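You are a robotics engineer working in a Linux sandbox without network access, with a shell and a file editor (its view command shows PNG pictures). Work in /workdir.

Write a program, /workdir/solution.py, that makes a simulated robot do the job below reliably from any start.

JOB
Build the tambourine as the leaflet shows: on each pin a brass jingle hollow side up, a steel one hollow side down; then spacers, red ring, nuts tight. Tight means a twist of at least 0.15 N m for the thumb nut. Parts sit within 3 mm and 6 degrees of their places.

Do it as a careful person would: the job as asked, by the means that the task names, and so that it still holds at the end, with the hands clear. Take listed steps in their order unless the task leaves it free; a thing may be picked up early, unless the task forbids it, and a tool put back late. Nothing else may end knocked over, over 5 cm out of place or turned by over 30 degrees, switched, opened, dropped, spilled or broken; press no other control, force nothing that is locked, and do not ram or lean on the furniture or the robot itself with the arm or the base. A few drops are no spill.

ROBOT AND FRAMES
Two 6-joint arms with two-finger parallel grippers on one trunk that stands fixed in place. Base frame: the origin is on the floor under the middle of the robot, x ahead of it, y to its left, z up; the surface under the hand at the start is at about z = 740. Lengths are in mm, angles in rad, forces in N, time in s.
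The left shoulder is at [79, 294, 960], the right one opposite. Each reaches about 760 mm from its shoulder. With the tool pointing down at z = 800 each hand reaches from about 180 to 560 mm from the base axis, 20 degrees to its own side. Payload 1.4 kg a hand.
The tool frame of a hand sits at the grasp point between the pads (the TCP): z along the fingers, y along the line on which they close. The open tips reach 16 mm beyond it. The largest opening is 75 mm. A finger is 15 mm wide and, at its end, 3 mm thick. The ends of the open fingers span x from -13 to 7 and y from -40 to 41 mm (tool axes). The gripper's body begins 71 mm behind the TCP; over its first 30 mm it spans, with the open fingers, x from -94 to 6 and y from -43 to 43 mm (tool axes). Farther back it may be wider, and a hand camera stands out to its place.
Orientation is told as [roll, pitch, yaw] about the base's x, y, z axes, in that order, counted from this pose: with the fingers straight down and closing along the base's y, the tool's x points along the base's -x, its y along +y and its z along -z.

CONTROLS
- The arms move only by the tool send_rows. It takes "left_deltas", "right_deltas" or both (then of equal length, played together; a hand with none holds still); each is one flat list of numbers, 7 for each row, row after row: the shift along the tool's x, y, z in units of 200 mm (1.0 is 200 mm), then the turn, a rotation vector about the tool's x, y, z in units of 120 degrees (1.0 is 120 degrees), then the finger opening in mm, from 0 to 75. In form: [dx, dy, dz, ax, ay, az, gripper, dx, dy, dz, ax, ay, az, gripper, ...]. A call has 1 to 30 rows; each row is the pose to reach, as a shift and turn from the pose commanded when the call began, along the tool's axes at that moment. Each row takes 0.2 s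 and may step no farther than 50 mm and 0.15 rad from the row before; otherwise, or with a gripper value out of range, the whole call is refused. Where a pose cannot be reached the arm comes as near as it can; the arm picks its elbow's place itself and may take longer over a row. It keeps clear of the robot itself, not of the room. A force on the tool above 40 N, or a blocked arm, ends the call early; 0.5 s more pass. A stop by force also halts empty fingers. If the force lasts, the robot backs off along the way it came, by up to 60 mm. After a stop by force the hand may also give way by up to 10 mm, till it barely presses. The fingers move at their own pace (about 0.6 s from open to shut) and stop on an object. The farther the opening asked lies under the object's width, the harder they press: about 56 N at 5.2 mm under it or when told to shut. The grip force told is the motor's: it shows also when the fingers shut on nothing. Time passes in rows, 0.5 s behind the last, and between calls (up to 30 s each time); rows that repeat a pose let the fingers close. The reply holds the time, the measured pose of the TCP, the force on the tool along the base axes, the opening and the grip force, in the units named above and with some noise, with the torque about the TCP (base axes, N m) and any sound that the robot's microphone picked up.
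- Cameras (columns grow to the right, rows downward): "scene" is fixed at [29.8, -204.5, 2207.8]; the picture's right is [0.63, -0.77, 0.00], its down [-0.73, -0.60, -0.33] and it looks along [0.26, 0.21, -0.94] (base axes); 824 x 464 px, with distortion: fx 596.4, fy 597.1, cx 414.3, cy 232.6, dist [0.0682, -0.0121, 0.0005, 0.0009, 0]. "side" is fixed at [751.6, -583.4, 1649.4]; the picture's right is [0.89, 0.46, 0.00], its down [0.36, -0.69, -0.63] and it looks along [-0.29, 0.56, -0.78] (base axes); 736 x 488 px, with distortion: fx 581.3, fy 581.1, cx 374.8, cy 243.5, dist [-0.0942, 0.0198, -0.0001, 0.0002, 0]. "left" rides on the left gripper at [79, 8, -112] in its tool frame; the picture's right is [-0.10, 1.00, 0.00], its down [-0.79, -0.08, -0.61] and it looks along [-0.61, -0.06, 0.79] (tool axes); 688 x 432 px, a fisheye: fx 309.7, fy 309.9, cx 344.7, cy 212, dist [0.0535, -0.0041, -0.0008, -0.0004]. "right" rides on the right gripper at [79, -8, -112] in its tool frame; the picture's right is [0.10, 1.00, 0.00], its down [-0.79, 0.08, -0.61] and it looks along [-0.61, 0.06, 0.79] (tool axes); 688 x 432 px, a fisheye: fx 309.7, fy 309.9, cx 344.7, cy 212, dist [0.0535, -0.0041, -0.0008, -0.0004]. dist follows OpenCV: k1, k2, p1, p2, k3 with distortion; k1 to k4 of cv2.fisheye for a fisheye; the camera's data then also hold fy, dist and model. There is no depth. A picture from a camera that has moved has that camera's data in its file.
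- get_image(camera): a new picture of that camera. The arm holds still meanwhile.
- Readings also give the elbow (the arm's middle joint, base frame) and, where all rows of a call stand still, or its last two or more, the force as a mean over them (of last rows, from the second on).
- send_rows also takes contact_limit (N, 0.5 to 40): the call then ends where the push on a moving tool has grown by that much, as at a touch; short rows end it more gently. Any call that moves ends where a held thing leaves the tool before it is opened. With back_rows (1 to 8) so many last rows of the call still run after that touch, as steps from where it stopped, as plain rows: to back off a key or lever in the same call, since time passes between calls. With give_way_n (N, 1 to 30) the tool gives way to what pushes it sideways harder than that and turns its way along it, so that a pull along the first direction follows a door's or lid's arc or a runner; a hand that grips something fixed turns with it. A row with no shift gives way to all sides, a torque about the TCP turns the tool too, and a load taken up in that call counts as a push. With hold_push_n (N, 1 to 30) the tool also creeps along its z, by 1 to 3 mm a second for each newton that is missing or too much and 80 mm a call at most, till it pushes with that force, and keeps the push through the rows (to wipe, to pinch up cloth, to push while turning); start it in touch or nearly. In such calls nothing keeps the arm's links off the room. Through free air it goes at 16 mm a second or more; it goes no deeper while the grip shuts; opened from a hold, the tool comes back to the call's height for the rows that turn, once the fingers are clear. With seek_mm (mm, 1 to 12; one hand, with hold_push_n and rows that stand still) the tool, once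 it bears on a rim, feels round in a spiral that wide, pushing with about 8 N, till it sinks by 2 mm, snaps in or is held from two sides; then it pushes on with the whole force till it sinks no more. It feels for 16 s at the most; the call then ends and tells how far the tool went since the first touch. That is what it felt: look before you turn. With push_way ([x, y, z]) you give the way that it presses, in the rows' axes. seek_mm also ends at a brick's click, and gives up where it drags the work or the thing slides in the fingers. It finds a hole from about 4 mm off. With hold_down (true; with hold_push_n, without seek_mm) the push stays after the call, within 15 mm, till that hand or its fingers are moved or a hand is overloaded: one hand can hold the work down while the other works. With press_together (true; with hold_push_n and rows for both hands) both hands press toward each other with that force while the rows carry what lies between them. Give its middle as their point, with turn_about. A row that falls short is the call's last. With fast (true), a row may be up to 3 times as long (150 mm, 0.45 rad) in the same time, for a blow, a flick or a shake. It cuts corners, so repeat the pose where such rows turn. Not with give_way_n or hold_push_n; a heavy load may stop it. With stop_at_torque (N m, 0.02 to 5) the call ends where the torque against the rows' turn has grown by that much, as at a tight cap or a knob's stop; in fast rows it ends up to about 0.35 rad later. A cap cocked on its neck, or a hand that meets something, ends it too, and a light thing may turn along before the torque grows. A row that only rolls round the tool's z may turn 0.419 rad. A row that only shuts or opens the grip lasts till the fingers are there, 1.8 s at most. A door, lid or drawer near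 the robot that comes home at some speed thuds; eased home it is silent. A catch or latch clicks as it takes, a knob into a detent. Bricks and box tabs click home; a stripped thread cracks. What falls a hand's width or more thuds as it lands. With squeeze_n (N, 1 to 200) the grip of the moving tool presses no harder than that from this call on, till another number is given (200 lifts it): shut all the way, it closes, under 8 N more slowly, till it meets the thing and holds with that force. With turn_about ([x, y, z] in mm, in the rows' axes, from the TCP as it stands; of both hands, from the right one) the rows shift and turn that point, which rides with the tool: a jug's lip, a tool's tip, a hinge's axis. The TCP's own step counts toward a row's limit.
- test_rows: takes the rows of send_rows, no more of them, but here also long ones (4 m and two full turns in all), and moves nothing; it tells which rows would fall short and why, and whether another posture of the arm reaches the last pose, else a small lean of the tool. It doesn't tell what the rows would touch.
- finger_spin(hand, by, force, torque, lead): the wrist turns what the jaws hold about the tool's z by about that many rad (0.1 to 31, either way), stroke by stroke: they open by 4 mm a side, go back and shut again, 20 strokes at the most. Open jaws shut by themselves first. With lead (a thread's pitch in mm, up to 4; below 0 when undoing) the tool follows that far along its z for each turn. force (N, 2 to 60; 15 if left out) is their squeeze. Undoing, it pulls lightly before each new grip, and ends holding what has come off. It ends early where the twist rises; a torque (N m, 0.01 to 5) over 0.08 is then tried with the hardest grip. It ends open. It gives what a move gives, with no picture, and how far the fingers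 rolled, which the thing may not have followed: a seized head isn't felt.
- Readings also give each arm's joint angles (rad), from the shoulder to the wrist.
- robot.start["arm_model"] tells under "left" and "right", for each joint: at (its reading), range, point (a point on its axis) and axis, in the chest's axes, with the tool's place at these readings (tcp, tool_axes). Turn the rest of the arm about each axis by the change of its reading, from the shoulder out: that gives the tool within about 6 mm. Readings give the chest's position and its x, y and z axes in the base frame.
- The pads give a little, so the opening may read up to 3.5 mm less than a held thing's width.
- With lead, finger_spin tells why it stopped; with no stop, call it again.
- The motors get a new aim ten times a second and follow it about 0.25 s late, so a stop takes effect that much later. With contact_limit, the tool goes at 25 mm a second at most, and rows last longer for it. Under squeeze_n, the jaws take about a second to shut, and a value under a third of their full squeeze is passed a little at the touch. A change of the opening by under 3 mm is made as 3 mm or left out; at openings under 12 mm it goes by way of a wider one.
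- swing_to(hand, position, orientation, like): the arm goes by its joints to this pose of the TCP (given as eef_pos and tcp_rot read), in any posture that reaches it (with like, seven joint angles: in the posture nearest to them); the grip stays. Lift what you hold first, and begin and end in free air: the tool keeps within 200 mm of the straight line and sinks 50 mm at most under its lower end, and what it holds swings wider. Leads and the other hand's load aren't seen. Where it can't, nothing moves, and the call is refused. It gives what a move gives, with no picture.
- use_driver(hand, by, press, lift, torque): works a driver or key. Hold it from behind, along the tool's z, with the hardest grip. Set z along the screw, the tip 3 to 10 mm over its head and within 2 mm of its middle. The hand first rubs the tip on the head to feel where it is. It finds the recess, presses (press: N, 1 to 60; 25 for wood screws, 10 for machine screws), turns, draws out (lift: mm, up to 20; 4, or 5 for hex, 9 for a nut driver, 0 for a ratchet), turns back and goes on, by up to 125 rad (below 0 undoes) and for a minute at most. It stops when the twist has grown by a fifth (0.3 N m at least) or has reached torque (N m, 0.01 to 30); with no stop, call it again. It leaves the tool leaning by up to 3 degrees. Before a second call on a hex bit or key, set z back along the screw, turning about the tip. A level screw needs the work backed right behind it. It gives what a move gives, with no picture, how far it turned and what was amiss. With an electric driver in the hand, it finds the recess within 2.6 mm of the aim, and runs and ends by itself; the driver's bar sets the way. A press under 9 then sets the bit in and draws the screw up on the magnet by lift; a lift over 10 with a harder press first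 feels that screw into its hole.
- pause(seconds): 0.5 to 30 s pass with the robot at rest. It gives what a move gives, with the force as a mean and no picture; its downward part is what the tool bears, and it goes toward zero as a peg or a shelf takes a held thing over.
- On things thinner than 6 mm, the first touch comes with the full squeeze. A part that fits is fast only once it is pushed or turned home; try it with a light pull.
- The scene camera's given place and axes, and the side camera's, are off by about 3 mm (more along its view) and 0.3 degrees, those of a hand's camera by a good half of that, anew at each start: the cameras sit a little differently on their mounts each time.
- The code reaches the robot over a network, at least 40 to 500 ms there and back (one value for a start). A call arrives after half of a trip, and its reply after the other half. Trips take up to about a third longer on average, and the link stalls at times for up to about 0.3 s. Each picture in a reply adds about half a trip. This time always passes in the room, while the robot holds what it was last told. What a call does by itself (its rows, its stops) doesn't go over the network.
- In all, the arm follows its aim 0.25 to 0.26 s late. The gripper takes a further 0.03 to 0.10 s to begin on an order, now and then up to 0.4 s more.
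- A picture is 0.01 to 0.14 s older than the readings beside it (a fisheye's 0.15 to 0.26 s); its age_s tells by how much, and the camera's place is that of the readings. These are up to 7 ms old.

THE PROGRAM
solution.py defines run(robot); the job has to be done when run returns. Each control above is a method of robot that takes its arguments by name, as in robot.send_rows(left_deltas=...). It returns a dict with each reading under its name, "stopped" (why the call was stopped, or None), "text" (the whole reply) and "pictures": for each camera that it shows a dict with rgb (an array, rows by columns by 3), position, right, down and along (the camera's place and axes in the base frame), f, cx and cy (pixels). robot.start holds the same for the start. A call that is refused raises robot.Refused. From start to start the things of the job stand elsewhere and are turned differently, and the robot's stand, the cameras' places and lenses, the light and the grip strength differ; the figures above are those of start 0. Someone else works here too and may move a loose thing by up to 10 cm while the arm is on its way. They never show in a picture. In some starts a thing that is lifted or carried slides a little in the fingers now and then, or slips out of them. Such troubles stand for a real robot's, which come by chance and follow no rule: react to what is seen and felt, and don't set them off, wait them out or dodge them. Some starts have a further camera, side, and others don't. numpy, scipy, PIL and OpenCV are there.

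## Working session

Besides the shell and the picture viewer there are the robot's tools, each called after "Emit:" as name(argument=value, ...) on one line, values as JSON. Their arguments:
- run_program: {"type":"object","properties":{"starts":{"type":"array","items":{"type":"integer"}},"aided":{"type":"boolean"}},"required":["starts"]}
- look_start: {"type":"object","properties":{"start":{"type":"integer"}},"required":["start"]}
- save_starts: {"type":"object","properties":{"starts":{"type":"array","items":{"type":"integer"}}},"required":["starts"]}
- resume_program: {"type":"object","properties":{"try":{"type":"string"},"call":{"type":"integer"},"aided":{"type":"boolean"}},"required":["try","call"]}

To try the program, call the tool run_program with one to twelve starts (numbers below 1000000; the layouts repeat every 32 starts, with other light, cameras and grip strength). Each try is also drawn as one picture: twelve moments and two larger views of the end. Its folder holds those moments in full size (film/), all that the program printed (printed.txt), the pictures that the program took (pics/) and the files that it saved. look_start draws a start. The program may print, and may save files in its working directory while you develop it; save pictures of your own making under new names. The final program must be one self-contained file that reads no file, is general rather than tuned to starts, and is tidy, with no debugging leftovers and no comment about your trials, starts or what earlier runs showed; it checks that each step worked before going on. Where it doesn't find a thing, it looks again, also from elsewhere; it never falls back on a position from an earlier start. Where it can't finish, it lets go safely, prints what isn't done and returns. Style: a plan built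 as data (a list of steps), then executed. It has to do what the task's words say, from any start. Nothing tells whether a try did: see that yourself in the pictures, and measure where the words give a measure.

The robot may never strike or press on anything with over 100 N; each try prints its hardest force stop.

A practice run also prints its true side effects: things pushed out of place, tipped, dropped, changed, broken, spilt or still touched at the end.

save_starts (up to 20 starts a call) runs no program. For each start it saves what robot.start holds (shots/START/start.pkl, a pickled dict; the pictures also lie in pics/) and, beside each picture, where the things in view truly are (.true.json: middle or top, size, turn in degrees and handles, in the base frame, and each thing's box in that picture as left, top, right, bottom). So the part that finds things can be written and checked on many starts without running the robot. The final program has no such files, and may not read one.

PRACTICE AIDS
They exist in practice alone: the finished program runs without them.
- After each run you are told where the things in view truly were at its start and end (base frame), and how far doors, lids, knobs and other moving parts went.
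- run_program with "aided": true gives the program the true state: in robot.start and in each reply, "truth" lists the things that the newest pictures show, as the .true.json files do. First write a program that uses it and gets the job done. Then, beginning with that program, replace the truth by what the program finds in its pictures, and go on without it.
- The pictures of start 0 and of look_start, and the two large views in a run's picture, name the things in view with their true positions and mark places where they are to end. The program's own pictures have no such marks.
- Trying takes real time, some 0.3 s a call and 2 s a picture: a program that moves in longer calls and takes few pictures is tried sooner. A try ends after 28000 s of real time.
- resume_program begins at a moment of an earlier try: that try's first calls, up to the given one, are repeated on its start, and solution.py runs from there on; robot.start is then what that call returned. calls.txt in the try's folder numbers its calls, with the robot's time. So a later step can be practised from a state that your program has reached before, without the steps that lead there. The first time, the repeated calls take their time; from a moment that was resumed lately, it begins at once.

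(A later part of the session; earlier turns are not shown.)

```bash
cd /workdir; tail -n +331 src/60_job.py
```

```text
            self.topple(arm, quarters * ray(bearing(R[:, 0])))
        self.lost_at = place = at_height(arm.point(held.t), TABLE)
        self.let_go(arm)
        if "jingle" in kind or abs(rise) < 0.97 or quarters:
            return None
        self.astray[kind] -= 1
        self.loose[kind].append(place)
        return standing(kind, place)

    @staticmethod
    def topple(arm, way):
        """Lay a jingle that stands on its edge over this way; it pivots between the fingers."""
        (p, R), radius, path = arm.pose(), PARTS[arm.held[0]].radius, [arm.q]
        arm.set_grip(0, 2, squeeze_n=15)
        for angle in np.linspace(0.1, 1.15, 12):
            path += arm.line(p + radius * (np.sin(angle) * way + (np.cos(angle) - 1) * UP), R, 9, path[-1])
        arm.follow(path, settle=0, press=4)
        arm.look()  # DEV

    def nearest_arm(self, place):
        return min(self.arms, key=lambda arm: gap(arm.shoulder, place))

    def peeks(self, arm, place, low=False):
        """Pictures of a place from close by and from different sides, from above or from low down."""
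        self.make_room_for(arm)
        facing, views = bearing(place - arm.shoulder), []
        leans, height = (LEANS[12:15], 38) if low else (LEANS, 62 + 12 * self.capped)
        for turned in (1.4, 0, -1.4) if low else (0.8, 0, -0.8):
            for lean, share in itertools.product(leans, (1, 0.6, 0.3)):
                R = attitude(facing + share * turned, lean)
                p = at_height(place, TABLE + height) - R @ PAD
                q = arm.at_ease(p, R, 0.1, 8)
                if q is not None and arm.crowding(q, 75, self.obstacles(place)) < 5:
                    arm.approach(p, R, grip=75)
                    views.append(arm.look())
                    record(peek=low, place=place, call=CALLS[0], p=views[-1].p, R=views[-1].R, tool=views[-1].tool, opening=75, truth=views[-1].truth)  # DEV
                    break
        return views

    def accounted(self, kind):
        """The places of the parts of a kind that are where they were kept or where they belong."""
        return self.loose[kind] + [self.ring.post(index, 0) for index in range(9) if kind in self.fitted[index]]

    def inspect_block(self, kind, place, views):
        """How a spacer or a nut lies that these pictures show near a place, or None."""
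        places = [spotted for view in views for spotted, _ in spot(view, kind, place, 40.0, 0.1)[:1]]
        if not places:
            return None
        pose = fallen_block(views, kind, np.median(places, axis=0))
        if kind == "nut" and abs(pose.R[2, 2]) > 0.5:
            low = self.peeks(self.nearest_arm(place), at_height(pose.t, TABLE), low=True)
            fallen_block(low or views, kind, at_height(pose.t, TABLE))  # DEV
            pose = self.cheat(pose)
        lying = Lying(kind, pose, pose.t[2] - TABLE, True, False)
        seen = max((see_lying(view, lying, 5.0, 0.3) for view in views), key=lambda seen: seen.share)
        say("  inspected", round(seen.share, 2), pose.t, pose.R[:, 2] * 100)  # DEV
        return moved(lying, seen.t) if seen.share > (0.7 if upright(pose) else 0.5) else None

    def inspect(self, kind, place):
        """How a part lies that may have fallen near a place, or None if there is none."""
        views, part = self.peeks(self.nearest_arm(place), place), PARTS[kind]
        if views and "jingle" not in kind:
            return self.inspect_block(kind, place, views)
        pose = fallen_jingle(views, kind, place, self.accounted(kind)) if views else None
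        say("  inspected", pose and (round(pose.share, 2), pose.t, pose.R[:, 2] * 100), views and truth_of(views[0], kind, place))  # DEV
        if pose is None:
            return None
        depth = part.fallen if upright(pose) else JINGLE_HEIGHT - part.fallen
        if lean_of(pose.R) < 0.1 and pose.t[2] < TABLE + depth + 6.5:
            return Lying(kind, Pose(at_height(pose.t, TABLE + depth), tilted(np.sign(pose.R[2, 2]) * UP)), depth, True, False)
        pose.t[2] = max(pose.t[2] - 3 * (kind == "steel jingle"), TABLE + depth + part.radius * lean_of(pose.R) / 2)
        return Lying(kind, pose, min(pose.t[2] - TABLE, 9), False, False)

    def fallen_part(self, kind):
        """Search for a part that has fallen. Gives how it lies, or None."""
        self.overview()
        alike = {"spacer": ["spacer", "steel jingle"]}.get(kind, [kind])
        known = [(place, PARTS[other].radius + 6) for other in alike for place in self.accounted(other)]
        places = spot_fallen(self.views, kind, known + [(place, 25) for place in self.mirages[kind]])
        say("  fallen", [(np.round(place[:2]).tolist(), round(float(score), 2)) for place, score in places[:4]])  # DEV
        for place, _ in sorted(places, key=lambda one: gap(one[0], self.lost_at) / 600 - one[1])[:3] + [(self.lost_at, 0)]:
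            lying = self.inspect(kind, place)
            if lying:
                return lying
            self.mirages[kind].append(place)
        return None

    def ring_past(self, arm, view):
        """The tambourine's pose from a picture in which the held part hides some of it, or None."""
        part, held = PARTS[arm.held[0]], carried(view.tool, arm.held[1])
        view.cover(view.free, held.place(np.vstack([
            (part.radius + 1) * ray(np.arange(12) * np.pi / 6) + z * UP for z in (-part.half - 1, part.half + 2)])), 2)
        return self.see_ring(view)

    def measure(self, arm, index):
        """From one picture: the held part's mouth (tool frame), the post's tip, and the line of sight."""
        view = arm.look()
        kind, held = arm.held[0], see_in_hand(view, *arm.held, arm.midlines)
        say("    held", round(held.share, 2), held.count, held.t, turn_of(view.tool[1] @ held.R)[:2] * 57.3)  # DEV
        if held.share < 0.35:
            raise Trouble(f"the {kind} does not show between the fingers")
        arm.held = kind, held
        arm.midlines += [held.t[1]] * bool(kind != "steel jingle" and held.share > 0.8)
        seen, ring = carried(view.tool, held), self.ring_past(arm, view) or self.lose_ring()
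        mouth = seen.place(PARTS[kind].mouth * UP)
        sight = (mouth - view.p) / norm(mouth - view.p)
        a, b = truth_of(view, kind, mouth), truth_of(view, "pin ring", mouth)  # DEV
        record(arm=arm.side, kind=kind, index=index, call=CALLS[0], p=view.p, R=view.R, tool=view.tool, opening=arm.opening, seen=seen, ring=ring, fitted=[list(f) for f in self.fitted], a=a, b=b, capped=self.capped)  # DEV
        if a and b and gap(a["centre"], mouth) < 20:  # DEV
            e = (seen.t - ring.post(index, 0)) - (np.array(a["centre"]) - at_height(b["centre"], 740) - (self.ring.post(index, 0) - self.ring.t))  # DEV
            h = ray(bearing(sight))  # DEV
            say("    TRUTH", kind, np.array([e @ h, e @ np.cross(UP, h), e[2]]), round(np.degrees(np.arccos(-sight[2]))))  # DEV
        p, R = view.tool
        return R.T @ (mouth + self.depth_error * sight - p), ring.post(index, PARTS[kind].tip), sight

    def hover(self, arm, index):
        """Hold the part level over a post, so that the wrist alone can line it up. Gives what measure does."""
        kind, held = arm.held
        part = PARTS[kind]
        attitudes = (self.post_attitude(arm, kind, index, max(lean_of(held.R) + more, 0), worst)
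                     for worst in (8, 14) for more in (0, -0.04, 0.04, -0.08, 0.08))
        R = next((R for R in attitudes if R is not None), None)
        if R is None:
            raise Trouble(f"post {index} is out of reach")
        self.make_room_for(arm)
        mouth, tip = held.place(part.mouth * UP), self.ring.post(index, part.tip)
        for _ in range(4):
            touch = arm.reach(tip - R @ mouth, R)
            arm.approach(*arm.pose(arm.arc(touch, 22, mouth)), drop=15)
            mouth, tip, sight = self.measure(arm, index)
            axis = R @ arm.held[1].R[:, 2]
            say("   hover", (arm.swing_onto(mouth, tip) - arm.q)[FINE] * 1000, arm.point(mouth) - tip)  # DEV
            if axis[2] < np.cos(0.09):
                R = turn(np.cross(axis, UP)) @ R
            elif (np.abs(arm.swing_onto(mouth, tip) - arm.q)[4:] < [0.04, 0.18]).all():
                break
        return mouth, tip, sight

    def thread(self, arm, index):
        """Bring the held part's hole over the tip of a post and down onto it, feeling about if it bears on it."""
        kind, part, sunk = arm.held[0], PARTS[arm.held[0]], False
        mouth, tip, sight = self.hover(arm, index)
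        for forth, across in PECKS:
            ahead, aside = ray(bearing(sight)), ray(bearing(sight) + np.pi / 2)
            arm.line_up(mouth, tip + forth * ahead + across * aside)
            for push in (9, 13):
                arm.dip(mouth, tip[2] - push)
                e = arm.point(mouth) - tip  # DEV
                say("   dip", push, np.array([e @ ahead, e @ aside, e[2]]), arm.force)  # DEV
                if arm.adrift or not 1.5 < tip[2] - arm.point(mouth)[2] < part.sink + 0.8:
                    break
            view = arm.look()
            expected = carried(view.tool, arm.held[1])
            seen = see_part(view, kind, expected, [0.02, 0.02, 0.01, 0.7, 0.7, 0.7], (3, 2, 2))
            offset = arm.point(mouth) - tip
            say("   contact", np.array([offset @ ahead, offset @ aside, offset[2]]), round(seen.share, 2), seen.count, seen.t - expected.t, "depth %.1f" % self.depth_error)  # DEV
            if kind == "nut" and offset[2] < -7.5:
                self.lose_ring()
            if offset[2] < -part.sink and norm(offset[:2]) < 7:
                if sunk or (seen.share > 0.25 and norm(seen.t - expected.t) < 1.8):
                    self.depth_errors[arm.side, kind].append(self.depth_error)
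                    return
                sunk = True
            elif arm.adrift:
                arm.shunned += [arm.pose()] * 3
                mouth, tip, sight = self.hover(arm, index)
                continue
            elif -part.sink < offset[2] < 7:
                self.depth_error += 0.9 * offset[2]
            arm.dip(mouth, tip[2] + 14, relax=True)
            before = arm.held[1].t
            mouth, tip, sight = self.measure(arm, index)
            sunk &= norm(arm.held[1].t - before) < 1.5
            if arm.pose()[1][2] @ arm.held[1].R[:, 2] < np.cos(0.14):
                mouth, tip, sight = self.hover(arm, index)
        raise Trouble(f"the {kind} does not go onto post {index}")

    def shows_on(self, view, kind, index):
        """Whether a picture from a hand shows the part on the post."""
        seat = Pose((self.see_ring(view) or self.ring).post(index, NUT_STARTED if kind == "nut" else PARTS[kind].seat))
        seen = see_part(view, kind, seat, [0.05, 0.05, 0.01, 3, 3, 1.5], WIDE)
        t = truth_of(view, kind, seat.t)  # DEV
        say("  seated", kind, index, round(seen.share, 2), seen.count, seen.t - seat.t, "brass %.2f" % coverage(view, "brass", seat, 8, 19), t and (t["centre"], t["tilt"], t["foot_top_z"]))  # DEV
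        if kind == "steel jingle":
            return coverage(view, "brass", seat, 8, 19) < 0.06
        if kind == "spacer":
            return seen.share > 0.62 and gap(seen.t, seat.t) < 4
        return seen.share > 0.4 and norm(seen.t - seat.t) < 6

    def fell_into_place(self, kind, index):
        """Whether a part that has gone astray is on its post after all."""
        if not self.astray[kind] or any(arm.held for arm in self.arms):
            return False
        post = self.ring.post(index, 0)
        views = self.peeks(self.nearest_arm(post), post)
        return 2 * sum(self.shows_on(view, kind, index) for view in views) > len(views)

    def next_part(self, arm, kind):
        """How the kept part of a kind lies that is nearest to an arm."""
        place = self.find(arm, kind)
        if all(gap(place, one) > 25 for one in self.mirages[kind]):
            return standing(kind, place)
        self.forget(kind, place)
        lying = self.inspect(kind, place)
        if lying is None:
            raise Trouble(f"no {kind} is to be found")
        return lying

    def take_for(self, kind, index):
        """Pick up a part for a post, a fallen one first. One that lies wrongly or awkwardly is put down better first."""
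        arms = (self.right, self.left) if "jingle" in kind else (self.left,)
        lying = self.fallen_part(kind) if self.astray[kind] else None
        for _ in range(6):
            parts = [lying or self.next_part(arm, kind) for arm in arms]
            costs = [self.easiest_grasp(arm, one, index)[0] + 4 * (arm is self.left) for arm, one in zip(arms, parts)]
            if min(costs) < np.inf:
                arm = arms[np.argmin(costs)]
                self.fetch(arm, parts[np.argmin(costs)], index)
                return arm
            arm = min(self.arms, key=lambda arm: self.easiest_grasp(arm, parts[0])[0])
            self.fetch(arm, parts[0])
            lying = self.put_down(arm, [self.ring.t]) or self.inspect(kind, self.lost_at)
            if lying is None:
                raise Trouble(f"the {kind} does not show where it was put down")
        raise Trouble(f"no {kind} can be taken so that it goes on post {index}")

    def note_fitted(self, kind, index):
        self.fitted[index].append(kind)
        self.astray[kind] -= 1

    def slip_on(self, kind, index):
        """Put a jingle or a spacer on a post."""
        if not self.fell_into_place(kind, index):
            arm = self.right if self.right.held else self.left if self.left.held else self.take_for(kind, index)
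            self.thread(arm, index)
            if kind == "spacer":
                p, R = arm.pose()
                arm.move(p - 12 * UP, R, 4, settle=1)
            self.let_go(arm)
            arm.rise(10, settle=3)
            if not self.shows_on(arm.look(), kind, index):
                raise Trouble(f"the {kind} is not on post {index}")
        self.note_fitted(kind, index)
```

```bash
cd /workdir; cat src/70_rings.py; cat src/80_nuts.py
```

```text
# ------------------------------------------------------------------------------ handling the two rings

HOME = np.array([343.0, 38.0, TABLE])  # where both hands reach every post of the ring
BETWEEN_POSTS = (np.arange(9) + 0.5) * POST_STEP
HOLES = BOLT_CIRCLE * ray(np.array(STUDS) * POST_STEP)


def hand_for(held, pose):
    """The tool's pose at which what it holds has this pose."""
    R = pose.R @ held.R.T
    return pose.t - R @ held.t, R


class Ringwork(Handwork):
    """Moving the rings, and putting the red one on."""

    def __init__(self, robot):
        super().__init__(robot)
        self.lifted_from = None

    def ring_grips(self, pose):
        """Ways of holding a ring by its wall (its pose in the left hand), the easiest first."""
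        arm, around, options = self.left, self.obstacles(pose.t, pose.t), []
        for angle, side in itertools.product(BETWEEN_POSTS, (1, -1)):
            for lean in LEANS[::2]:
                R = attitude(pose.yaw + angle + side * np.pi / 2, lean)
                p = pose.place(BOLT_CIRCLE * ray(angle) + (2 + R[2] @ (PAD - low_tip(R))) * UP) - R @ PAD
                q = arm.at_ease(p, R, 0.12)
                if q is not None:
                    cost = arm.crowding(q, 46, around) + 8 * lean + 0.5 * abs(q[5])
                    options += [(cost + arm.shuns(p, R), within((p, R), pose))] * bool(cost < 20)
                    break
        return [grip for _, grip in sorted(options, key=lambda option: option[0])]

    def lift_ring(self, kind, pose, grip):
        """Take a ring by its wall and lift it."""
        arm = self.left
        outline, test, marks = self.ring_model() if kind == "pin ring" else (RED_OUTLINE, red_edge, hole_marks)
        p, R = hand_for(grip, pose)
        self.make_room_for(arm)
        arm.follow(arm.route(arm.upward(arm.reach(p, R), 45)[-1]), grip=75)
        seen = fit(arm.look(), outline, test, pose, [0.005, 0.005, 0.03, 6, 6, 4], (12, 6, 3, 2, 2), extra=marks)
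        say("  lift", kind, round(seen.share, 2), seen.count, seen.t - pose.t, "lean", round(lean_of(R), 2))  # DEV
        if seen.share < 0.55 or seen.count < 30:
            raise Trouble(f"the {kind} is not where it was")
        pose = Pose(seen.t, level(seen).R)
        p, R = hand_for(grip, pose)
        for _ in range(3):
            arm.approach(p + UP, R, grip=48)
            if np.abs(arm.pose()[0] - p - UP).max() < 2:
                break
        arm.dip(low_tip(R), pose.t[2] - 2, relax=True, step=2.5)
        say("  tips", arm.point(low_tip(R))[2] - pose.t[2], arm.force)  # DEV
        held = within(arm.pose(), pose)
        arm.set_grip(0, squeeze_n=200)
        say("  closed", arm.opening)  # DEV
        if abs(arm.opening - RING_OUT + RING_IN + 1) > 3:
            self.let_go(arm, 30)
            raise Trouble(f"the fingers missed the {kind}")
        arm.held, self.lifted_from = (kind, held), pose
        self.second_try = True
        self.forget(kind, pose.t)
        arm.rise(18, 6)

    def lay_ring(self, goal):
        """Lay the ring that the left hand holds on the mat. Gives its pose there."""
        arm, grip = self.left, self.left.held[1]
        p, R = hand_for(grip, goal)
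        arm.approach(p + 6 * UP, R, learn=False)
        arm.dip(np.zeros(3), p[2] - 3, step=2.5)
        pose = level(carried(arm.pose(), grip))
        self.let_go(arm, 22)
        return pose

    def clear_place(self, pose, dislike):
        """The least disliked place to which a ring can be moved; small parts that lie there are put aside."""
        small = [(kind, place) for kind in ("spacer", "nut") for place in self.loose[kind]]
        points, room = self.room([(pose.t, 125)] + [(place, 30) for _, place in small])
        cost = dislike(points) + 10 * np.clip(122 - room, 0, None)
        for _, place in small:
            cost += 25 * (norm(points[..., :2] - place[:2], axis=2) < 150)
        home = at_height(points[np.unravel_index(cost.argmin(), cost.shape)], TABLE)
        say("home", home, cost.min())  # DEV
        for kind, place in small:
            if gap(place, home) < 150:
                self.fetch(self.left, standing(kind, place))
                self.put_down(self.left, [home, pose.t, self.ring.t])
        return home

    def carry_ring(self, kind, pose, home):
        """Move a ring to a bare place, one stud or wide hole pointing ahead if it can be; gives its new pose."""
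        arm = self.left
        for grip in self.ring_grips(pose):
            options = []
            for twist in np.arange(-3, 3.1, 0.15):
                goal = Pose(home, turn(twist * UP) @ pose.R)
                q = arm.at_ease(*hand_for(grip, goal), 0.2)
                if q is not None:
                    askew = abs(wrap(goal.yaw - 0.2, 3 * POST_STEP))
                    options.append((arm.crowding(q, 40, self.obstacles(home, pose.t)) + abs(twist) + 6 * askew,
                                    twist, goal))
            if options and min(options)[0] < 9:
                break
        else:
            raise Trouble(f"the {kind} is out of reach")
        self.lift_ring(kind, pose, grip)
        return self.lay_ring(min(options)[2])

    def learn_ring(self):
        self.overview()
        self.ring = self.study(self.left, 4, 6.0)
        self.loose["pin ring"] = []

    def bring_ring_home(self):
        """Move the pin ring to where both hands reach its posts."""
        self.note(self.look_down(self.left, HOME + [0, 90, 0]), HOME, 300.0, ["spacer", "nut"])
        home = self.clear_place(self.ring, lambda points: norm((points - HOME)[..., :2] * [1.0, 0.8], axis=2)
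                                + 10 * np.clip(HOME[0] - 5 - points[..., 0], 0, None))
        self.ring_lost = True
        self.ring = turned_like(self.carry_ring("pin ring", self.ring, home), 0.2, 3 * POST_STEP)
        self.ring_lost = False

    def learn_arm(self, side):
        arm = self.left if side == "left" else self.right
        self.ring = self.study(arm, 7, 4.0 if side == "left" else 1.5)

    def capping_turn(self, grip):
        """With the red ring held so: (cost, number of posts by which to turn it onto the studs), or None."""
        arm, options = self.left, []
        rim = self.ring.t + BOLT_CIRCLE * ray(np.arange(18) * np.pi / 9) + RED_SEAT * UP
        for posts in STUDS:
            p, R = hand_for(grip, Pose(self.ring.t + STUD_TOP * UP, self.ring.R @ turn(posts * POST_STEP * UP)))
            q = arm.at_ease(p, R, 0.2)
            if q is not None:
                options.append((arm.crowding(q, 40, []) - arm.would_see(rim, p, R).sum(), posts))
        return min(options) if options and min(options)[0] < 0 else None

    def take_red_ring(self):
        """Pick up the red ring with the hand upright; if it lies too far off for that, bring it nearer first."""
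        arm = self.left
        for _ in range(2):
            pose = self.locate(arm, "red ring", self.find(arm, "red ring"))
            grips = [(self.capping_turn(grip), grip) for grip in self.ring_grips(pose) if lean_of(grip.R) < 0.3]
            grips = [(how[0] + 10 * lean_of(grip.R) + arm.shuns(*hand_for(grip, pose)), grip)
                     for how, grip in grips if how]
            if grips:
                return self.lift_ring("red ring", pose, min(grips, key=lambda option: option[0])[1])
            self.overview()
            home = self.clear_place(pose, lambda points: (
                0.3 * norm(points - pose.t, axis=2) + 3 * np.clip(330 - points[..., 0], 0, None)
                + 3 * np.clip(norm((points - arm.shoulder)[..., :2], axis=2) - 430, 0, None)
                + 10 * np.clip(235 - norm(points - self.ring.t, axis=2), 0, None)))
            self.loose["red ring"] = [self.carry_ring("red ring", pose, home).t]
        raise Trouble("the red ring cannot be taken upright")

    def see_red_ring(self):
        """A picture from the left hand, and the pose in it of the red ring that the hand holds."""
        arm = self.left
        view = arm.look()
        red = fit(view, RED_OUTLINE, red_edge, carried(view.tool, arm.held[1]), [0.05, 0.05, 0.05, 4, 4, 4],
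                  (16, 9, 5, 3, 2, 2), extra=hole_marks)
        say("    red", round(red.share, 2), red.count, len(hole_marks(view, red)), within(view.tool, red).t - arm.held[1].t, turn_of(within(view.tool, red).R @ arm.held[1].R.T) * 57.3, "tilt", red.R[:2, 2] * 57.3)  # DEV
        if red.share < 0.6 or red.count < 50:
            raise Trouble("the red ring does not show in the hand")
        arm.held = "red ring", within(view.tool, red)
        return view, red

    def ring_below(self):
        """The tambourine's pose from a picture past the held red ring, its studs in the order of the wide holes."""
        view, red = self.see_red_ring()
        for angle in np.arange(24) * np.pi / 12:
            view.cover(view.free, red.place(np.array([
                r * ray(angle + more) + z * UP for r in (RING_IN, RING_OUT + 1) for more in (0, np.pi / 12)
                for z in (0, RED_HEIGHT)])), 2)
        ring = self.see_ring(view, covered=True) or self.lose_ring()
        a, b = truth_of(view, "top ring", red.t), truth_of(view, "pin ring", red.t)  # DEV
        record(arm='left', kind="red ring", call=CALLS[0], p=view.p, R=view.R, tool=view.tool, opening=22, seen=red, ring=ring, fitted=[list(f) for f in self.fitted], a=a, b=b, capped=False)  # DEV
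        if a and b:  # DEV
            say("    TRUTH red", red.place(5 * UP) - ring.place(23 * UP) - (np.array(a["centre"]) - b["centre"]), round(np.degrees(wrap(red.yaw - ring.yaw - np.radians(a["yaw"] - b["yaw"]), 3 * POST_STEP)), 1), a["tilt"])  # DEV
        return turned_like(Pose(ring.t, ring.R), red.yaw, 3 * POST_STEP)

    def cap(self):
        """Put the red ring on, its wide holes over the studs."""
        arm = self.left
        if not arm.held:
            self.take_red_ring()
        how = self.capping_turn(arm.held[1])
        if how is None:
            raise Trouble("the red ring cannot be held over the studs")
        below = Pose(self.ring.t, self.ring.R @ turn(how[1] * POST_STEP * UP))
        self.make_room_for(arm)
        for attempt in range(14):
            touch = arm.reach(*hand_for(arm.held[1], Pose(below.place(STUD_TOP * UP), below.R)))
            arm.approach(*arm.pose(arm.arc(touch, 16 if attempt else 30, arm.held[1].t)), drop=15)
            below = self.ring_below()
            holes, tips = arm.held[1].place(HOLES), below.place(HOLES + STUD_TOP * UP)
            q = arm.swing_onto(holes, tips)
            misses = arm.point(holes, q) - tips
            say("   hover", (q - arm.q)[FINE] * 1000, misses.ravel())  # DEV
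            if norm(misses[:, :2], axis=1).max() > 0.55 + 0.04 * attempt or np.abs(misses[:, 2]).max() > 2:
                continue
            arm.line_up(holes, tips)
            say("   lined", (arm.point(holes, arm.swing_onto(holes, tips, [1])) - tips).ravel())  # DEV
            for push in (10, 14):
                arm.dip(arm.held[1].t, tips[:, 2].mean() - push)
                depths = (tips - self.see_red_ring()[1].place(HOLES))[:, 2]
                say("   dipped", push, depths, (arm.point(arm.held[1].place(HOLES)) - below.place(HOLES))[:, :2].ravel(), arm.force)  # DEV
                if not 1.0 < depths.min() < 4:
                    break
            if depths.min() >= 4:
                break
            arm.dip(arm.held[1].t, tips[:, 2].mean() + 14, relax=True)
        else:
            raise Trouble("the red ring does not go onto the studs")
        arm.move(*hand_for(arm.held[1], Pose(below.place((RED_SEAT - 2) * UP), below.R)), 3)
        say("   lowered", (self.see_red_ring()[1].place(HOLES) - below.place(HOLES)).ravel(), arm.force)  # DEV
        self.let_go(arm, 20)
        self.capped = True

    def see_cap(self):
        """The tambourine's pose as the red ring on it shows it: raised and tilted where that is not down."""
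        arm = self.left
        outline, test, marks = self.ring_model()
        for p, R in self.viewpoints(arm, self.ring.t)[:3]:
            arm.approach(p, R, grip=75)
            view = arm.look()
            pose = fit(view, outline, test, self.ring, [0.05, 0.05, 0.03, 5, 5, 6], (12, 7, 4, 3, 2, 2), extra=marks)
            say("   capped", round(pose.share, 2), pose.count, len(marks(view, pose)), pose.t - self.ring.t, turn_of(pose.R @ self.ring.R.T) * 57.3, truth_of(view, "top ring", pose.t))  # DEV
            if pose.share > 0.55:
                self.ring = level(pose)
                return pose
        self.lose_ring()

    def press_on(self, point, force):
        """Press down on a point with the shut fingers of the left hand."""
        arm, facing = self.left, bearing(point - self.left.shoulder)
        around = self.obstacles(point, floor=TABLE + RED_SEAT + RED_HEIGHT)
        poses = [(point - R @ TIPS.mean(0), R) for lean in LEANS for turned in (0, 0.6, -0.6, 1.2, -1.2)
                 for R in [attitude(facing + turned, lean)]]
        for p, R in poses:
            q = arm.at_ease(p, R, 0.12)
            if q is not None and arm.crowding(q, 8, around) < 3:
                arm.approach(p + 4 * UP, R, grip=8)
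                for share in (0.5, 1.0):
                    arm.follow([arm.arc(arm.q, -5)] * 4, settle=0, press=share * force)
                    say("   pressed", arm.point(TIPS.mean(0)) - point, arm.force)  # DEV
                arm.shift(np.zeros(6), hold=0)
                return arm.rise(30, 10)
        raise Trouble(f"the left hand cannot press at {np.round(point)}")

    def seat_cap(self):
        """See that the red ring lies level on the spacers; a side that stands high is pressed down."""
        for force, slack in ((8, 2.5), (14, 3.0), (20, 3.5), (20, 4.5), (0, 4.5)):
            pose = self.see_cap()
            tops = pose.place(BOLT_CIRCLE * ray(BETWEEN_POSTS) + (RED_SEAT + RED_HEIGHT) * UP)
            heights = tops[:, 2] - TABLE - RED_SEAT - RED_HEIGHT
            if heights.min() < -4.5 and np.ptp(heights) > 5:
                break
            if heights.max() < slack:
                return
            if force:
                self.press_on(tops[heights.argmax()], force)
        raise Trouble("the red ring does not lie on the spacers")


# ----------------------------------------------------------------------------------------- the nuts

NUT_IN_HAND = np.array([0.0, 0.0, 13.0])
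TIGHT = 0.33  # twist (N m) to be read at the wrist; this allows for what the joints' friction adds


def heading_of(arm):
    return bearing(-arm.pose()[1][:, 0])


def clockwise(start, end):
    """The clockwise turn from one heading to another."""
    return (start - end + 1) % (2 * np.pi) - 1


class Nutwork(Ringwork):
    """Screwing the nuts down, stroke by stroke."""

    def __init__(self, robot):
        super().__init__(robot)
        self.tight = set()

    def see_nut(self, index, height):
        """Where a picture from the left hand shows the nut on a stud, and its height; it was about this high."""
        view = self.left.look()
        ring = self.see_ring(view) or self.lose_ring()
        for start, loose in itertools.product((height, NUT.seat, NUT.seat + 3, NUT_STARTED + 3), (False, True)):
            seen = see_part(view, "nut", Pose(ring.post(index, start)), *(
                ([0.1, 0.1, 0.01, 1, 1, 2], WIDE) if loose else ([0.01, 0.01, 0.01, 0.2, 0.2, 2], (4, 3, 2, 2))))
            say("   nut", round(seen.share, 2), seen.count, seen.t - ring.post(index, 0), within(view.tool, seen).t, ring.t, "yaw %.1f" % np.degrees(ring.yaw))  # DEV
            if seen.share > 0.6:
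                return seen.t, seen.t[2] - ring.t[2]
        if not coverage(view, "dark", Pose(ring.post(index, STUD_TOP + 6)), 4, 9) > 0.6:
            self.fitted[index].remove("nut")
            self.astray["nut"] += 1
        raise Trouble(f"no nut shows on stud {index}")

    def stroke_range(self, centre):
        """The first and the last heading of the longest stroke that the left hand can make about a nut."""
        arm, runs = self.left, [[]]
        facing = bearing(centre - arm.shoulder)
        for heading in facing + np.arange(1.8, -1.81, -0.1):
            R = attitude(heading, 0)
            q = arm.at_ease(centre - R @ NUT_IN_HAND, R, 0.07, 6)
            if q is not None and arm.crowding(q, 44, []) < 3:
                runs[-1].append(heading)
            else:
                runs.append([])
        run = max(runs, key=len)
        if len(run) < 6:
            raise Trouble("a nut is out of reach")
        return run[0], run[-1]

    def grip_nut(self, index, centre, height, heading):
        """Shut the left hand on the nut on a stud. Gives the nut's place and its height as they are seen."""
        arm, R = self.left, attitude(heading, 0)
        for slack in (1.0, 1.1, 1.2, 1.3, 1.4, 1.5):
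            arm.approach(centre - R @ NUT_IN_HAND, R, drop=12, grip=44)
            centre, height = self.see_nut(index, height)
            if (np.abs(within(arm.pose(), Pose(centre)).t - NUT_IN_HAND) < slack * np.array([2.5, 3, 3.5])).all():
                arm.set_grip(0, squeeze_n=200)
                if abs(arm.opening - 2 * NUT.radius + 1) > 3:
                    break
                return centre, height
        raise Trouble(f"the fingers miss the nut on stud {index}")

    def turn_nut(self, local, last, press, drag=0.0):
        """Turn the held nut, bearing on it, till the hand has the last heading; tells if it met resistance."""
        arm = self.left
        path = arm.circle(arm.point(local), clockwise(heading_of(arm), last), drag - UP)
        arm.follow([arm.q] * 2, settle=0, press=press)
        stopped = not path or arm.follow(path, settle=0, press=press, stop_at_torque=0.14)["stopped"]
        say("   stroke", len(path), press, drag, arm.force, arm.torque * 100, bool(stopped))  # DEV
        return stopped

    def tighten(self, local, last):
        """Turn the held nut on in small steps, pressing so that the tambourine stays; tells if it got tight."""
        arm, twists = self.left, [0.0]
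        for q in arm.circle(arm.point(local), max(clockwise(heading_of(arm), last), 0), np.zeros(3), 0.1):
            arm.follow([q], settle=0, press=14)
            arm.play([arm.aim] * 3)
            twists.append(arm.torque[2])
            say("   twist %.2f %.0f" % (twists[-1], 1000 * (arm.q - q)[5]), arm.force, arm.point(local) - arm.point(local, q))  # DEV
            if np.mean(twists[-2:]) > TIGHT:
                return True
            if sum(twist > 0.2 for twist in twists) > 5:
                return np.median(twists[-4:]) > 0.8 * TIGHT
        return False

    def release_nut(self, local, heading):
        """Let go of a nut on its stud and lift the hand, turning it back to this heading."""
        arm = self.left
        arm.shift(np.zeros(6), hold=1)
        arm.set_grip(44, 3)
        arm.follow(arm.circle(arm.point(local), -clockwise(heading, heading_of(arm)), 14 * UP, 0.28), settle=0,
                   fast=True)

    def start_nut(self, index):
        """Set a nut on a stud and give it its first turn."""
        arm = self.left
        if self.fell_into_place("nut", index):
            return self.note_fitted("nut", index)
        if not arm.held:
            self.take_for("nut", index)
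        first, last = self.stroke_range(self.ring.post(index, NUT_STARTED))
        self.thread(arm, index)
        local, arm.held = arm.held[1].t * [1, 0, 1], None
        self.note_fitted("nut", index)
        self.turn_nut(local, last, 6)
        self.release_nut(local, first)

    def fasten(self, index):
        """Screw a nut onto a stud till it is tight. The strokes also keep the stud where the hand turns freely."""
        arm = self.left
        if "nut" not in self.fitted[index]:
            self.start_nut(index)
        self.make_room_for(arm)
        centre, heights = self.ring.post(index, NUT_STARTED), [NUT_STARTED]
        keep = centre - max(0.0, gap(centre, arm.shoulder) - 440) * ray(bearing(centre - arm.shoulder))
        while len(heights) < 11 or np.median(heights[-3:]) < np.median(heights[-10:-7]) - 1:
            first, last = self.stroke_range(centre)
            centre, height = self.grip_nut(index, centre, heights[-1], first)
            heights.append(height)
            local = within(arm.pose(), Pose(centre)).t * [1, 0, 1]
            if height < NUT.seat + 2.5:
                tight = (index in self.tight or self.turn_nut(local, last, 10)) and self.tighten(local, last)
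                if tight:
                    self.tight.add(index)
                    return self.release_nut(local, heading_of(arm))
            elif height < NUT_STARTED - 1.5 and gap(keep, centre) > 10:
                self.turn_nut(local, last, 1.5, at_height(keep - centre, 0) * min(0.7, 8 / gap(keep, centre)))
            else:
                self.turn_nut(local, last, 6)
            self.release_nut(local, first)
        raise Trouble(f"the nut on stud {index} does not get tight")
```

```bash
cd /workdir; cat src/90_plan.py; cat build.sh; for s in 0 1; do echo == $s; cut -c1-170 runs/040_start$s/log.txt | tail -n 45; done
```

```text
# ----------------------------------------------------------------------------------------- the plan

class Job(Nutwork):
    """All the steps of the job, and the way back to a known state after one has gone wrong."""

    def stand_back(self):
        """Free the hands from what they do not carry, and lift them."""
        for arm in self.arms:
            if arm.held and arm.opening < 4:
                arm.held = None
            if arm.pose()[0][2] < CROSSING - 25:
                if not arm.held and arm.grip < 1:
                    self.let_go(arm, 20)
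                else:
                    arm.rise(30, 8)

    def empty_hands(self):
        """Put what the hands hold back on the mat."""
        for arm in self.arms:
            if arm.held and arm.held[0] in PARTS:
                self.put_down(arm, [self.ring.t])
            elif arm.held:
                self.lay_ring(self.lifted_from)

    def recover(self):
        """Take stock after a step has gone wrong. A hand that still holds its part first tries again with it."""
        for arm in self.arms:
            if arm.goal and gap(arm.goal[0], arm.pose()[0]) < 40 and arm.goal[0][2] < CROSSING:
                arm.shunned.append(arm.goal)
        self.lost_at = min((arm.pose()[0] for arm in self.arms), key=lambda place: place[2])
        self.stand_back()
        go_on, self.second_try = self.second_try and not self.ring_lost, False
        if go_on and any(arm.held for arm in self.arms):
            return
        self.empty_hands()
        self.overview()
        if self.ring and self.ring_lost:
            seen = self.loose["red ring" if self.capped else "pin ring"]
            place = min(seen, key=lambda place: gap(place, self.ring.t), default=self.ring.t)
            self.ring, self.ring_lost = self.locate(self.left, "pin ring", place), False

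    def release_all(self):
        """Lower what a hand still holds till something bears it, and let it go."""
        for arm in self.arms:
            if arm.held:
                with contextlib.suppress(Trouble):
                    arm.dip(PAD, TABLE + 25, step=3)
                self.let_go(arm, 20)

    def give_up(self):
        """Leave things safe: nothing held, and the hands out of the way."""
        for action in (self.stand_back, self.empty_hands, self.release_all, self.stand_back, self.finish):
            with contextlib.suppress(Trouble, self.robot.Refused):
                action()

    def finish(self):
        for arm in self.arms:
            self.park(arm)


Step = namedtuple("Step", "what action arguments")
ATTEMPTS = 8
PLAN = [
    Step("find the pin ring", Job.learn_ring, ()),
    Step("move the pin ring within reach of both hands", Job.bring_ring_home, ()),
    *(Step(f"calibrate the {side} arm on the pin ring", Job.learn_arm, (side,)) for side in ("left", "right")),
    *(Step(f"put a {kind} on pin {index}", Job.slip_on, (kind, index))
      for kind in ("brass jingle", "steel jingle") for index in PINS),
    *(Step(f"put a spacer on stud {index}", Job.slip_on, ("spacer", index)) for index in STUDS),
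    Step("put the red ring on", Job.cap, ()),
    Step("seat the red ring on the spacers", Job.seat_cap, ()),
    *(Step(f"screw a nut tight on stud {index}", Job.fasten, (index,)) for index in STUDS),
    *(Step(f"try the nut on stud {index} again", Job.fasten, (index,)) for index in STUDS),
    Step("draw the hands back", Job.finish, ()),
]


def perform(job, step):
    """Carry out a step, taking stock and trying again where it goes wrong; tells whether it worked."""
    for attempt in range(ATTEMPTS):
        say("STEP", step.what, attempt, "call", CALLS[0])  # DEV
        try:
            if attempt:
                job.recover()
            step.action(job, *step.arguments)
            return True
        except (Trouble, job.robot.Refused) as trouble:
            print(f"{step.what}: {trouble}")
            say("TROUBLE", trouble)  # DEV
    return False


def run(robot):
    job = Job(robot)
    for number, step in enumerate(PLAN):
        if not perform(job, step):
            job.give_up()
            print("not done:", "; ".join(step.what for step in PLAN[number:]))
            return
    print("the tambourine is built")
#!/bin/sh
cd /workdir; cat src/*.py "$@" > solution.py; python -m py_compile solution.py
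== 0
101   approach left [-2.3 -0.8 -0.1  0.4 -2.1 -0.7] [0.2 0.3 0.2]
101   sight pin ring 0.83 181 2.7 [337.2  56.5 739.7] [-0.2  0.1] 12.6
101    misfits [3.1 2.6 2.  2.  1.1 2.6 3.2 1.6 2. ] [-1.3 -0.4  0. ]
108   approach left [-2.9  2.1 -2.5  3.1 -2.9 -4.4] [ 0.4  0.4 -0. ]
108   sight pin ring 0.89 193 4.6 [335.4  55.6 740.9] [0.1 0.1] 13.0
108    misfits [3.1 2.8 1.9 2.1 1.  2.8 3.  1.5 2.2 1.9] [-1.3 -0.4  0. ]
113   approach left [-2.5 -1.7 -2.2  1.6 -1.9 -4. ] [1.  0.1 1. ]
113   sight pin ring 0.82 164 3.7 [335.9  54.9 740.2] [-0.2  0.2] 13.0
113    misfits [3.1 3.  1.9 2.3 0.9 2.7 3.  1.5 2.2 1.8 1.8] [-1.3 -0.5  0. ]
113 studied left [335.9  55.6 740. ] 12.85602120364551 [ -1.3  -7.8  -7.4 -33.6  32.9   1.8] [-6.6 -4.   1.7]
113 STEP calibrate the right arm on the pin ring 0 call 42
125   approach right [ 1.6 -0.   5.  -3.9  4.2  2. ] [-0.3 -0.2 -1.2]
125   sight pin ring 0.87 195 1.5 [330.2  46.2 741.6] [-0.6  1.5] 15.4
125    misfits [0.1] [-0.2 -0.2  0. ]
130   approach right [-0.3  5.9 -2.   1.6 -0.9  0.6] [-0.3 -0.4 -1.7]
130   sight pin ring 0.78 163 2.8 [333.4  65.5 738.9] [0.4 0.7] 17.3
130    misfits [3.3 1.3] [-0.2 -0.3  0. ]
137   approach right [ 0.2 -0.9  0.1 -0.8  0.6 -2.7] [0.2 0.  0.3]
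137   sight pin ring 0.79 168 2.9 [338.   56.2 738.7] [-0.3  0.3] 11.6
137    misfits [3.3 1.7 1.4] [-0.2 -0.2  0. ]
144   approach right [1.1 1.  1.  5.  1.4 0.3] [-1.2 -1.1 -1.1]
144   sight pin ring 0.84 173 2.9 [335.6  55.2 739.6] [0.4 0.4] 11.5
144    misfits [3.  2.2 1.5 1.3] [-0.3 -0.1  0. ]
149   approach right [-1.5 -0.6  2.4 -3.6 -3.8 -2.8] [ 0.1  0.1 -0.3]
149   sight pin ring 0.79 171 3.5 [335.5  56.  739.4] [0.1 0.4] 12.6
149    misfits [3.1 2.5 1.5 1.3 2.4] [-0.3 -0.   0. ]
155   approach right [-0.4 -5.5  4.   1.  -2.6  0.5] [-0.9 -0.6  1. ]
155   sight pin ring 0.77 167 3.4 [336.   55.4 740.1] [-0.1  0.3] 12.5
155    misfits [3.1 2.7 1.1 1.3 2.3 1.9] [-0.3 -0.   0. ]
160   approach right [-1.  -2.3 -0.5  2.1 -2.9  1.9] [-0.1  0.1  1.1]
160   sight pin ring 0.7 140 2.7 [334.4  56.7 739.4] [-0.1  0.2] 12.9
160    misfits [3.4 2.8 0.8 1.8 2.  1.9 2.5] [-0.3 -0.   0. ]
160 studied right [335.6  55.6 740. ] 12.799129794011007 [ -2.    1.    0.7 -48.7  26.9  60.7] [-7.2  0.6  4.9]
160 SAVED home call 58
160 GROUP 0 nut
170    lying 0.88 81 [-2.9  2.1 -0.5]
170    lying 0.88 81 [ 0.  -0.5 -0.5]
170   fetch left nut [246. 299.] lean 0.0 0.88 81 [-2.9  2.2 -0.3] None
174   approach left [ 2.2  3.8  8.4 -5.8 -0.5 -1.4] [-3.1 -0.  -1.7]
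174    lying 0.54 50 [ 4.6 -1.6 -5. ]
174   around [-6.4 -0.5  0.1]
178   approach left [-1.6  5.1  0.9 -3.6 -0.3 -1.1] [-0.5  0.4 -1.1]
178    lying 0.3 28 [3.1 1.4 1.4]
178 TROUBLE the nut does not show between the fingers
185 DONE
== 1
369   around [-2.3  0.2  0. ]
373   touch 1.8 [-1.4 -1.2  4.8]
373    lying 0.6 37 [-0.3  1.  -0.6]
375   closed 22.1 [-0.5  0.7  5.2]
376   put nut [352. 280. 740.] lean 0.84 0 depth 12.8 heading -0.00
385   approach left [-1.8  9.9  1.   6.6 -1.8 -2.1] [-3.6  0.7 -3.8]
390 RIGHT
390 SAVED wrong call 166
394 overview {'pin ring': [[340.0, 57.0]], 'red ring': [[517.0, 276.0]], 'brass jingle': [[492.0, -276.0], [497.0, -201.0], [487.0, -355.0], [414.0, -272.0], [419.0, -196
394   fallen [([342.0, 278.0], 0.93), ([426.0, 86.0], 0.51), ([308.0, -26.0], 0.5), ([402.0, 118.0], 0.49)]
402   approach left [-1.  -2.4  0.9 -4.4  1.2 -0.6] [1.  0.5 0.3]
407   approach left [-0.6  0.4 -0.9 -0.8 -2.8 -5.9] [ 0.5 -0.1 -0. ]
412   approach left [ 0.   4.3 -3.8  5.   0.4 -3.3] [-0.2  0.2 -0.3]
412   block [73.8 81.4 78.1]
421   approach left [-1.2 -1.5  0.7 -0.6  1.7 -3.5] [0.1 0.6 0.4]
428   approach left [-0.3  3.5 -2.   8.2 -0.8 -0.9] [-1.4  0.1 -1.5]
435   approach left [ 0.7 -0.5  3.4 -3.1  1.6  4. ] [-0.8 -0.1 -0.5]
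435   block [63.4 67.3 57.2]
435    lying 0.98 90 [ 1.1 -0.3 -3.6]
435    lying 0.96 88 [ 1.1 -0.8 -3.1]
435    lying 0.91 84 [ 0.7 -1.  -2.1]
435   inspected 0.98 [342.8 283.1 745. ] [   0.   -0. -100.]
446   approach left [ 2.5 -0.8 -3.6  3.9  5.  -0.9] [0.4 0.1 0.8]
446    lying 0.9 72 [-1.2 -1.  -0.9]
446   around [0.8 1.1 0. ]
450   touch 0.7 [1.5 0.4 5.1]
450    lying 0.76 38 [-0.2  0.2 -0.8]
452   closed 22.1 [-1.3 -0.5 12.6]
453   put nut [348. 284. 740.] lean 0.84 1 depth 12.1 heading -1.20
463   approach left [-0.1  1.4 -1.8  0.8  2.2  0.1] [ 0.2  0.4 -0.3]
476   approach left [-0.8 -1.5  3.  -1.9 -1.3 -0.4] [-0.5  0.  -0.1]
481   approach left [ 1.4  2.2 -4.8  4.   2.6  4.7] [ 0.6 -0.2  0.4]
486   approach left [ 1.2  5.7 -5.3  5.2  0.9  1.9] [-0.1 -0.3 -0.4]
486   block [50.9 58.3 72.4]
486    lying 0.72 66 [ 0.5 -0.8 -2. ]
486    lying 0.8 74 [ 0.2 -0.3 -1.3]
486    lying 0.83 76 [0.1 1.  0.5]
486   inspected 0.83 [338.2 281.3 751.6] [ 34.2 -94.   -0. ]
492   approach left [ 0.3 -0.1 -0.6  0.1  4.5  1.8] [0.5 0.3 0.5]
492    lying 0.38 35 [0.6 2.9 0.5]
492   around [-0.2 -2.5  0. ]
497   approach left [-2.  -2.4  0.6 -0.8 -1.8 -1.9] [0.3 0.2 0.3]
497    lying 0.28 26 [-0.1  0.2  2.6]
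497 TROUBLE the nut does not show between the fingers
504 DONE
```

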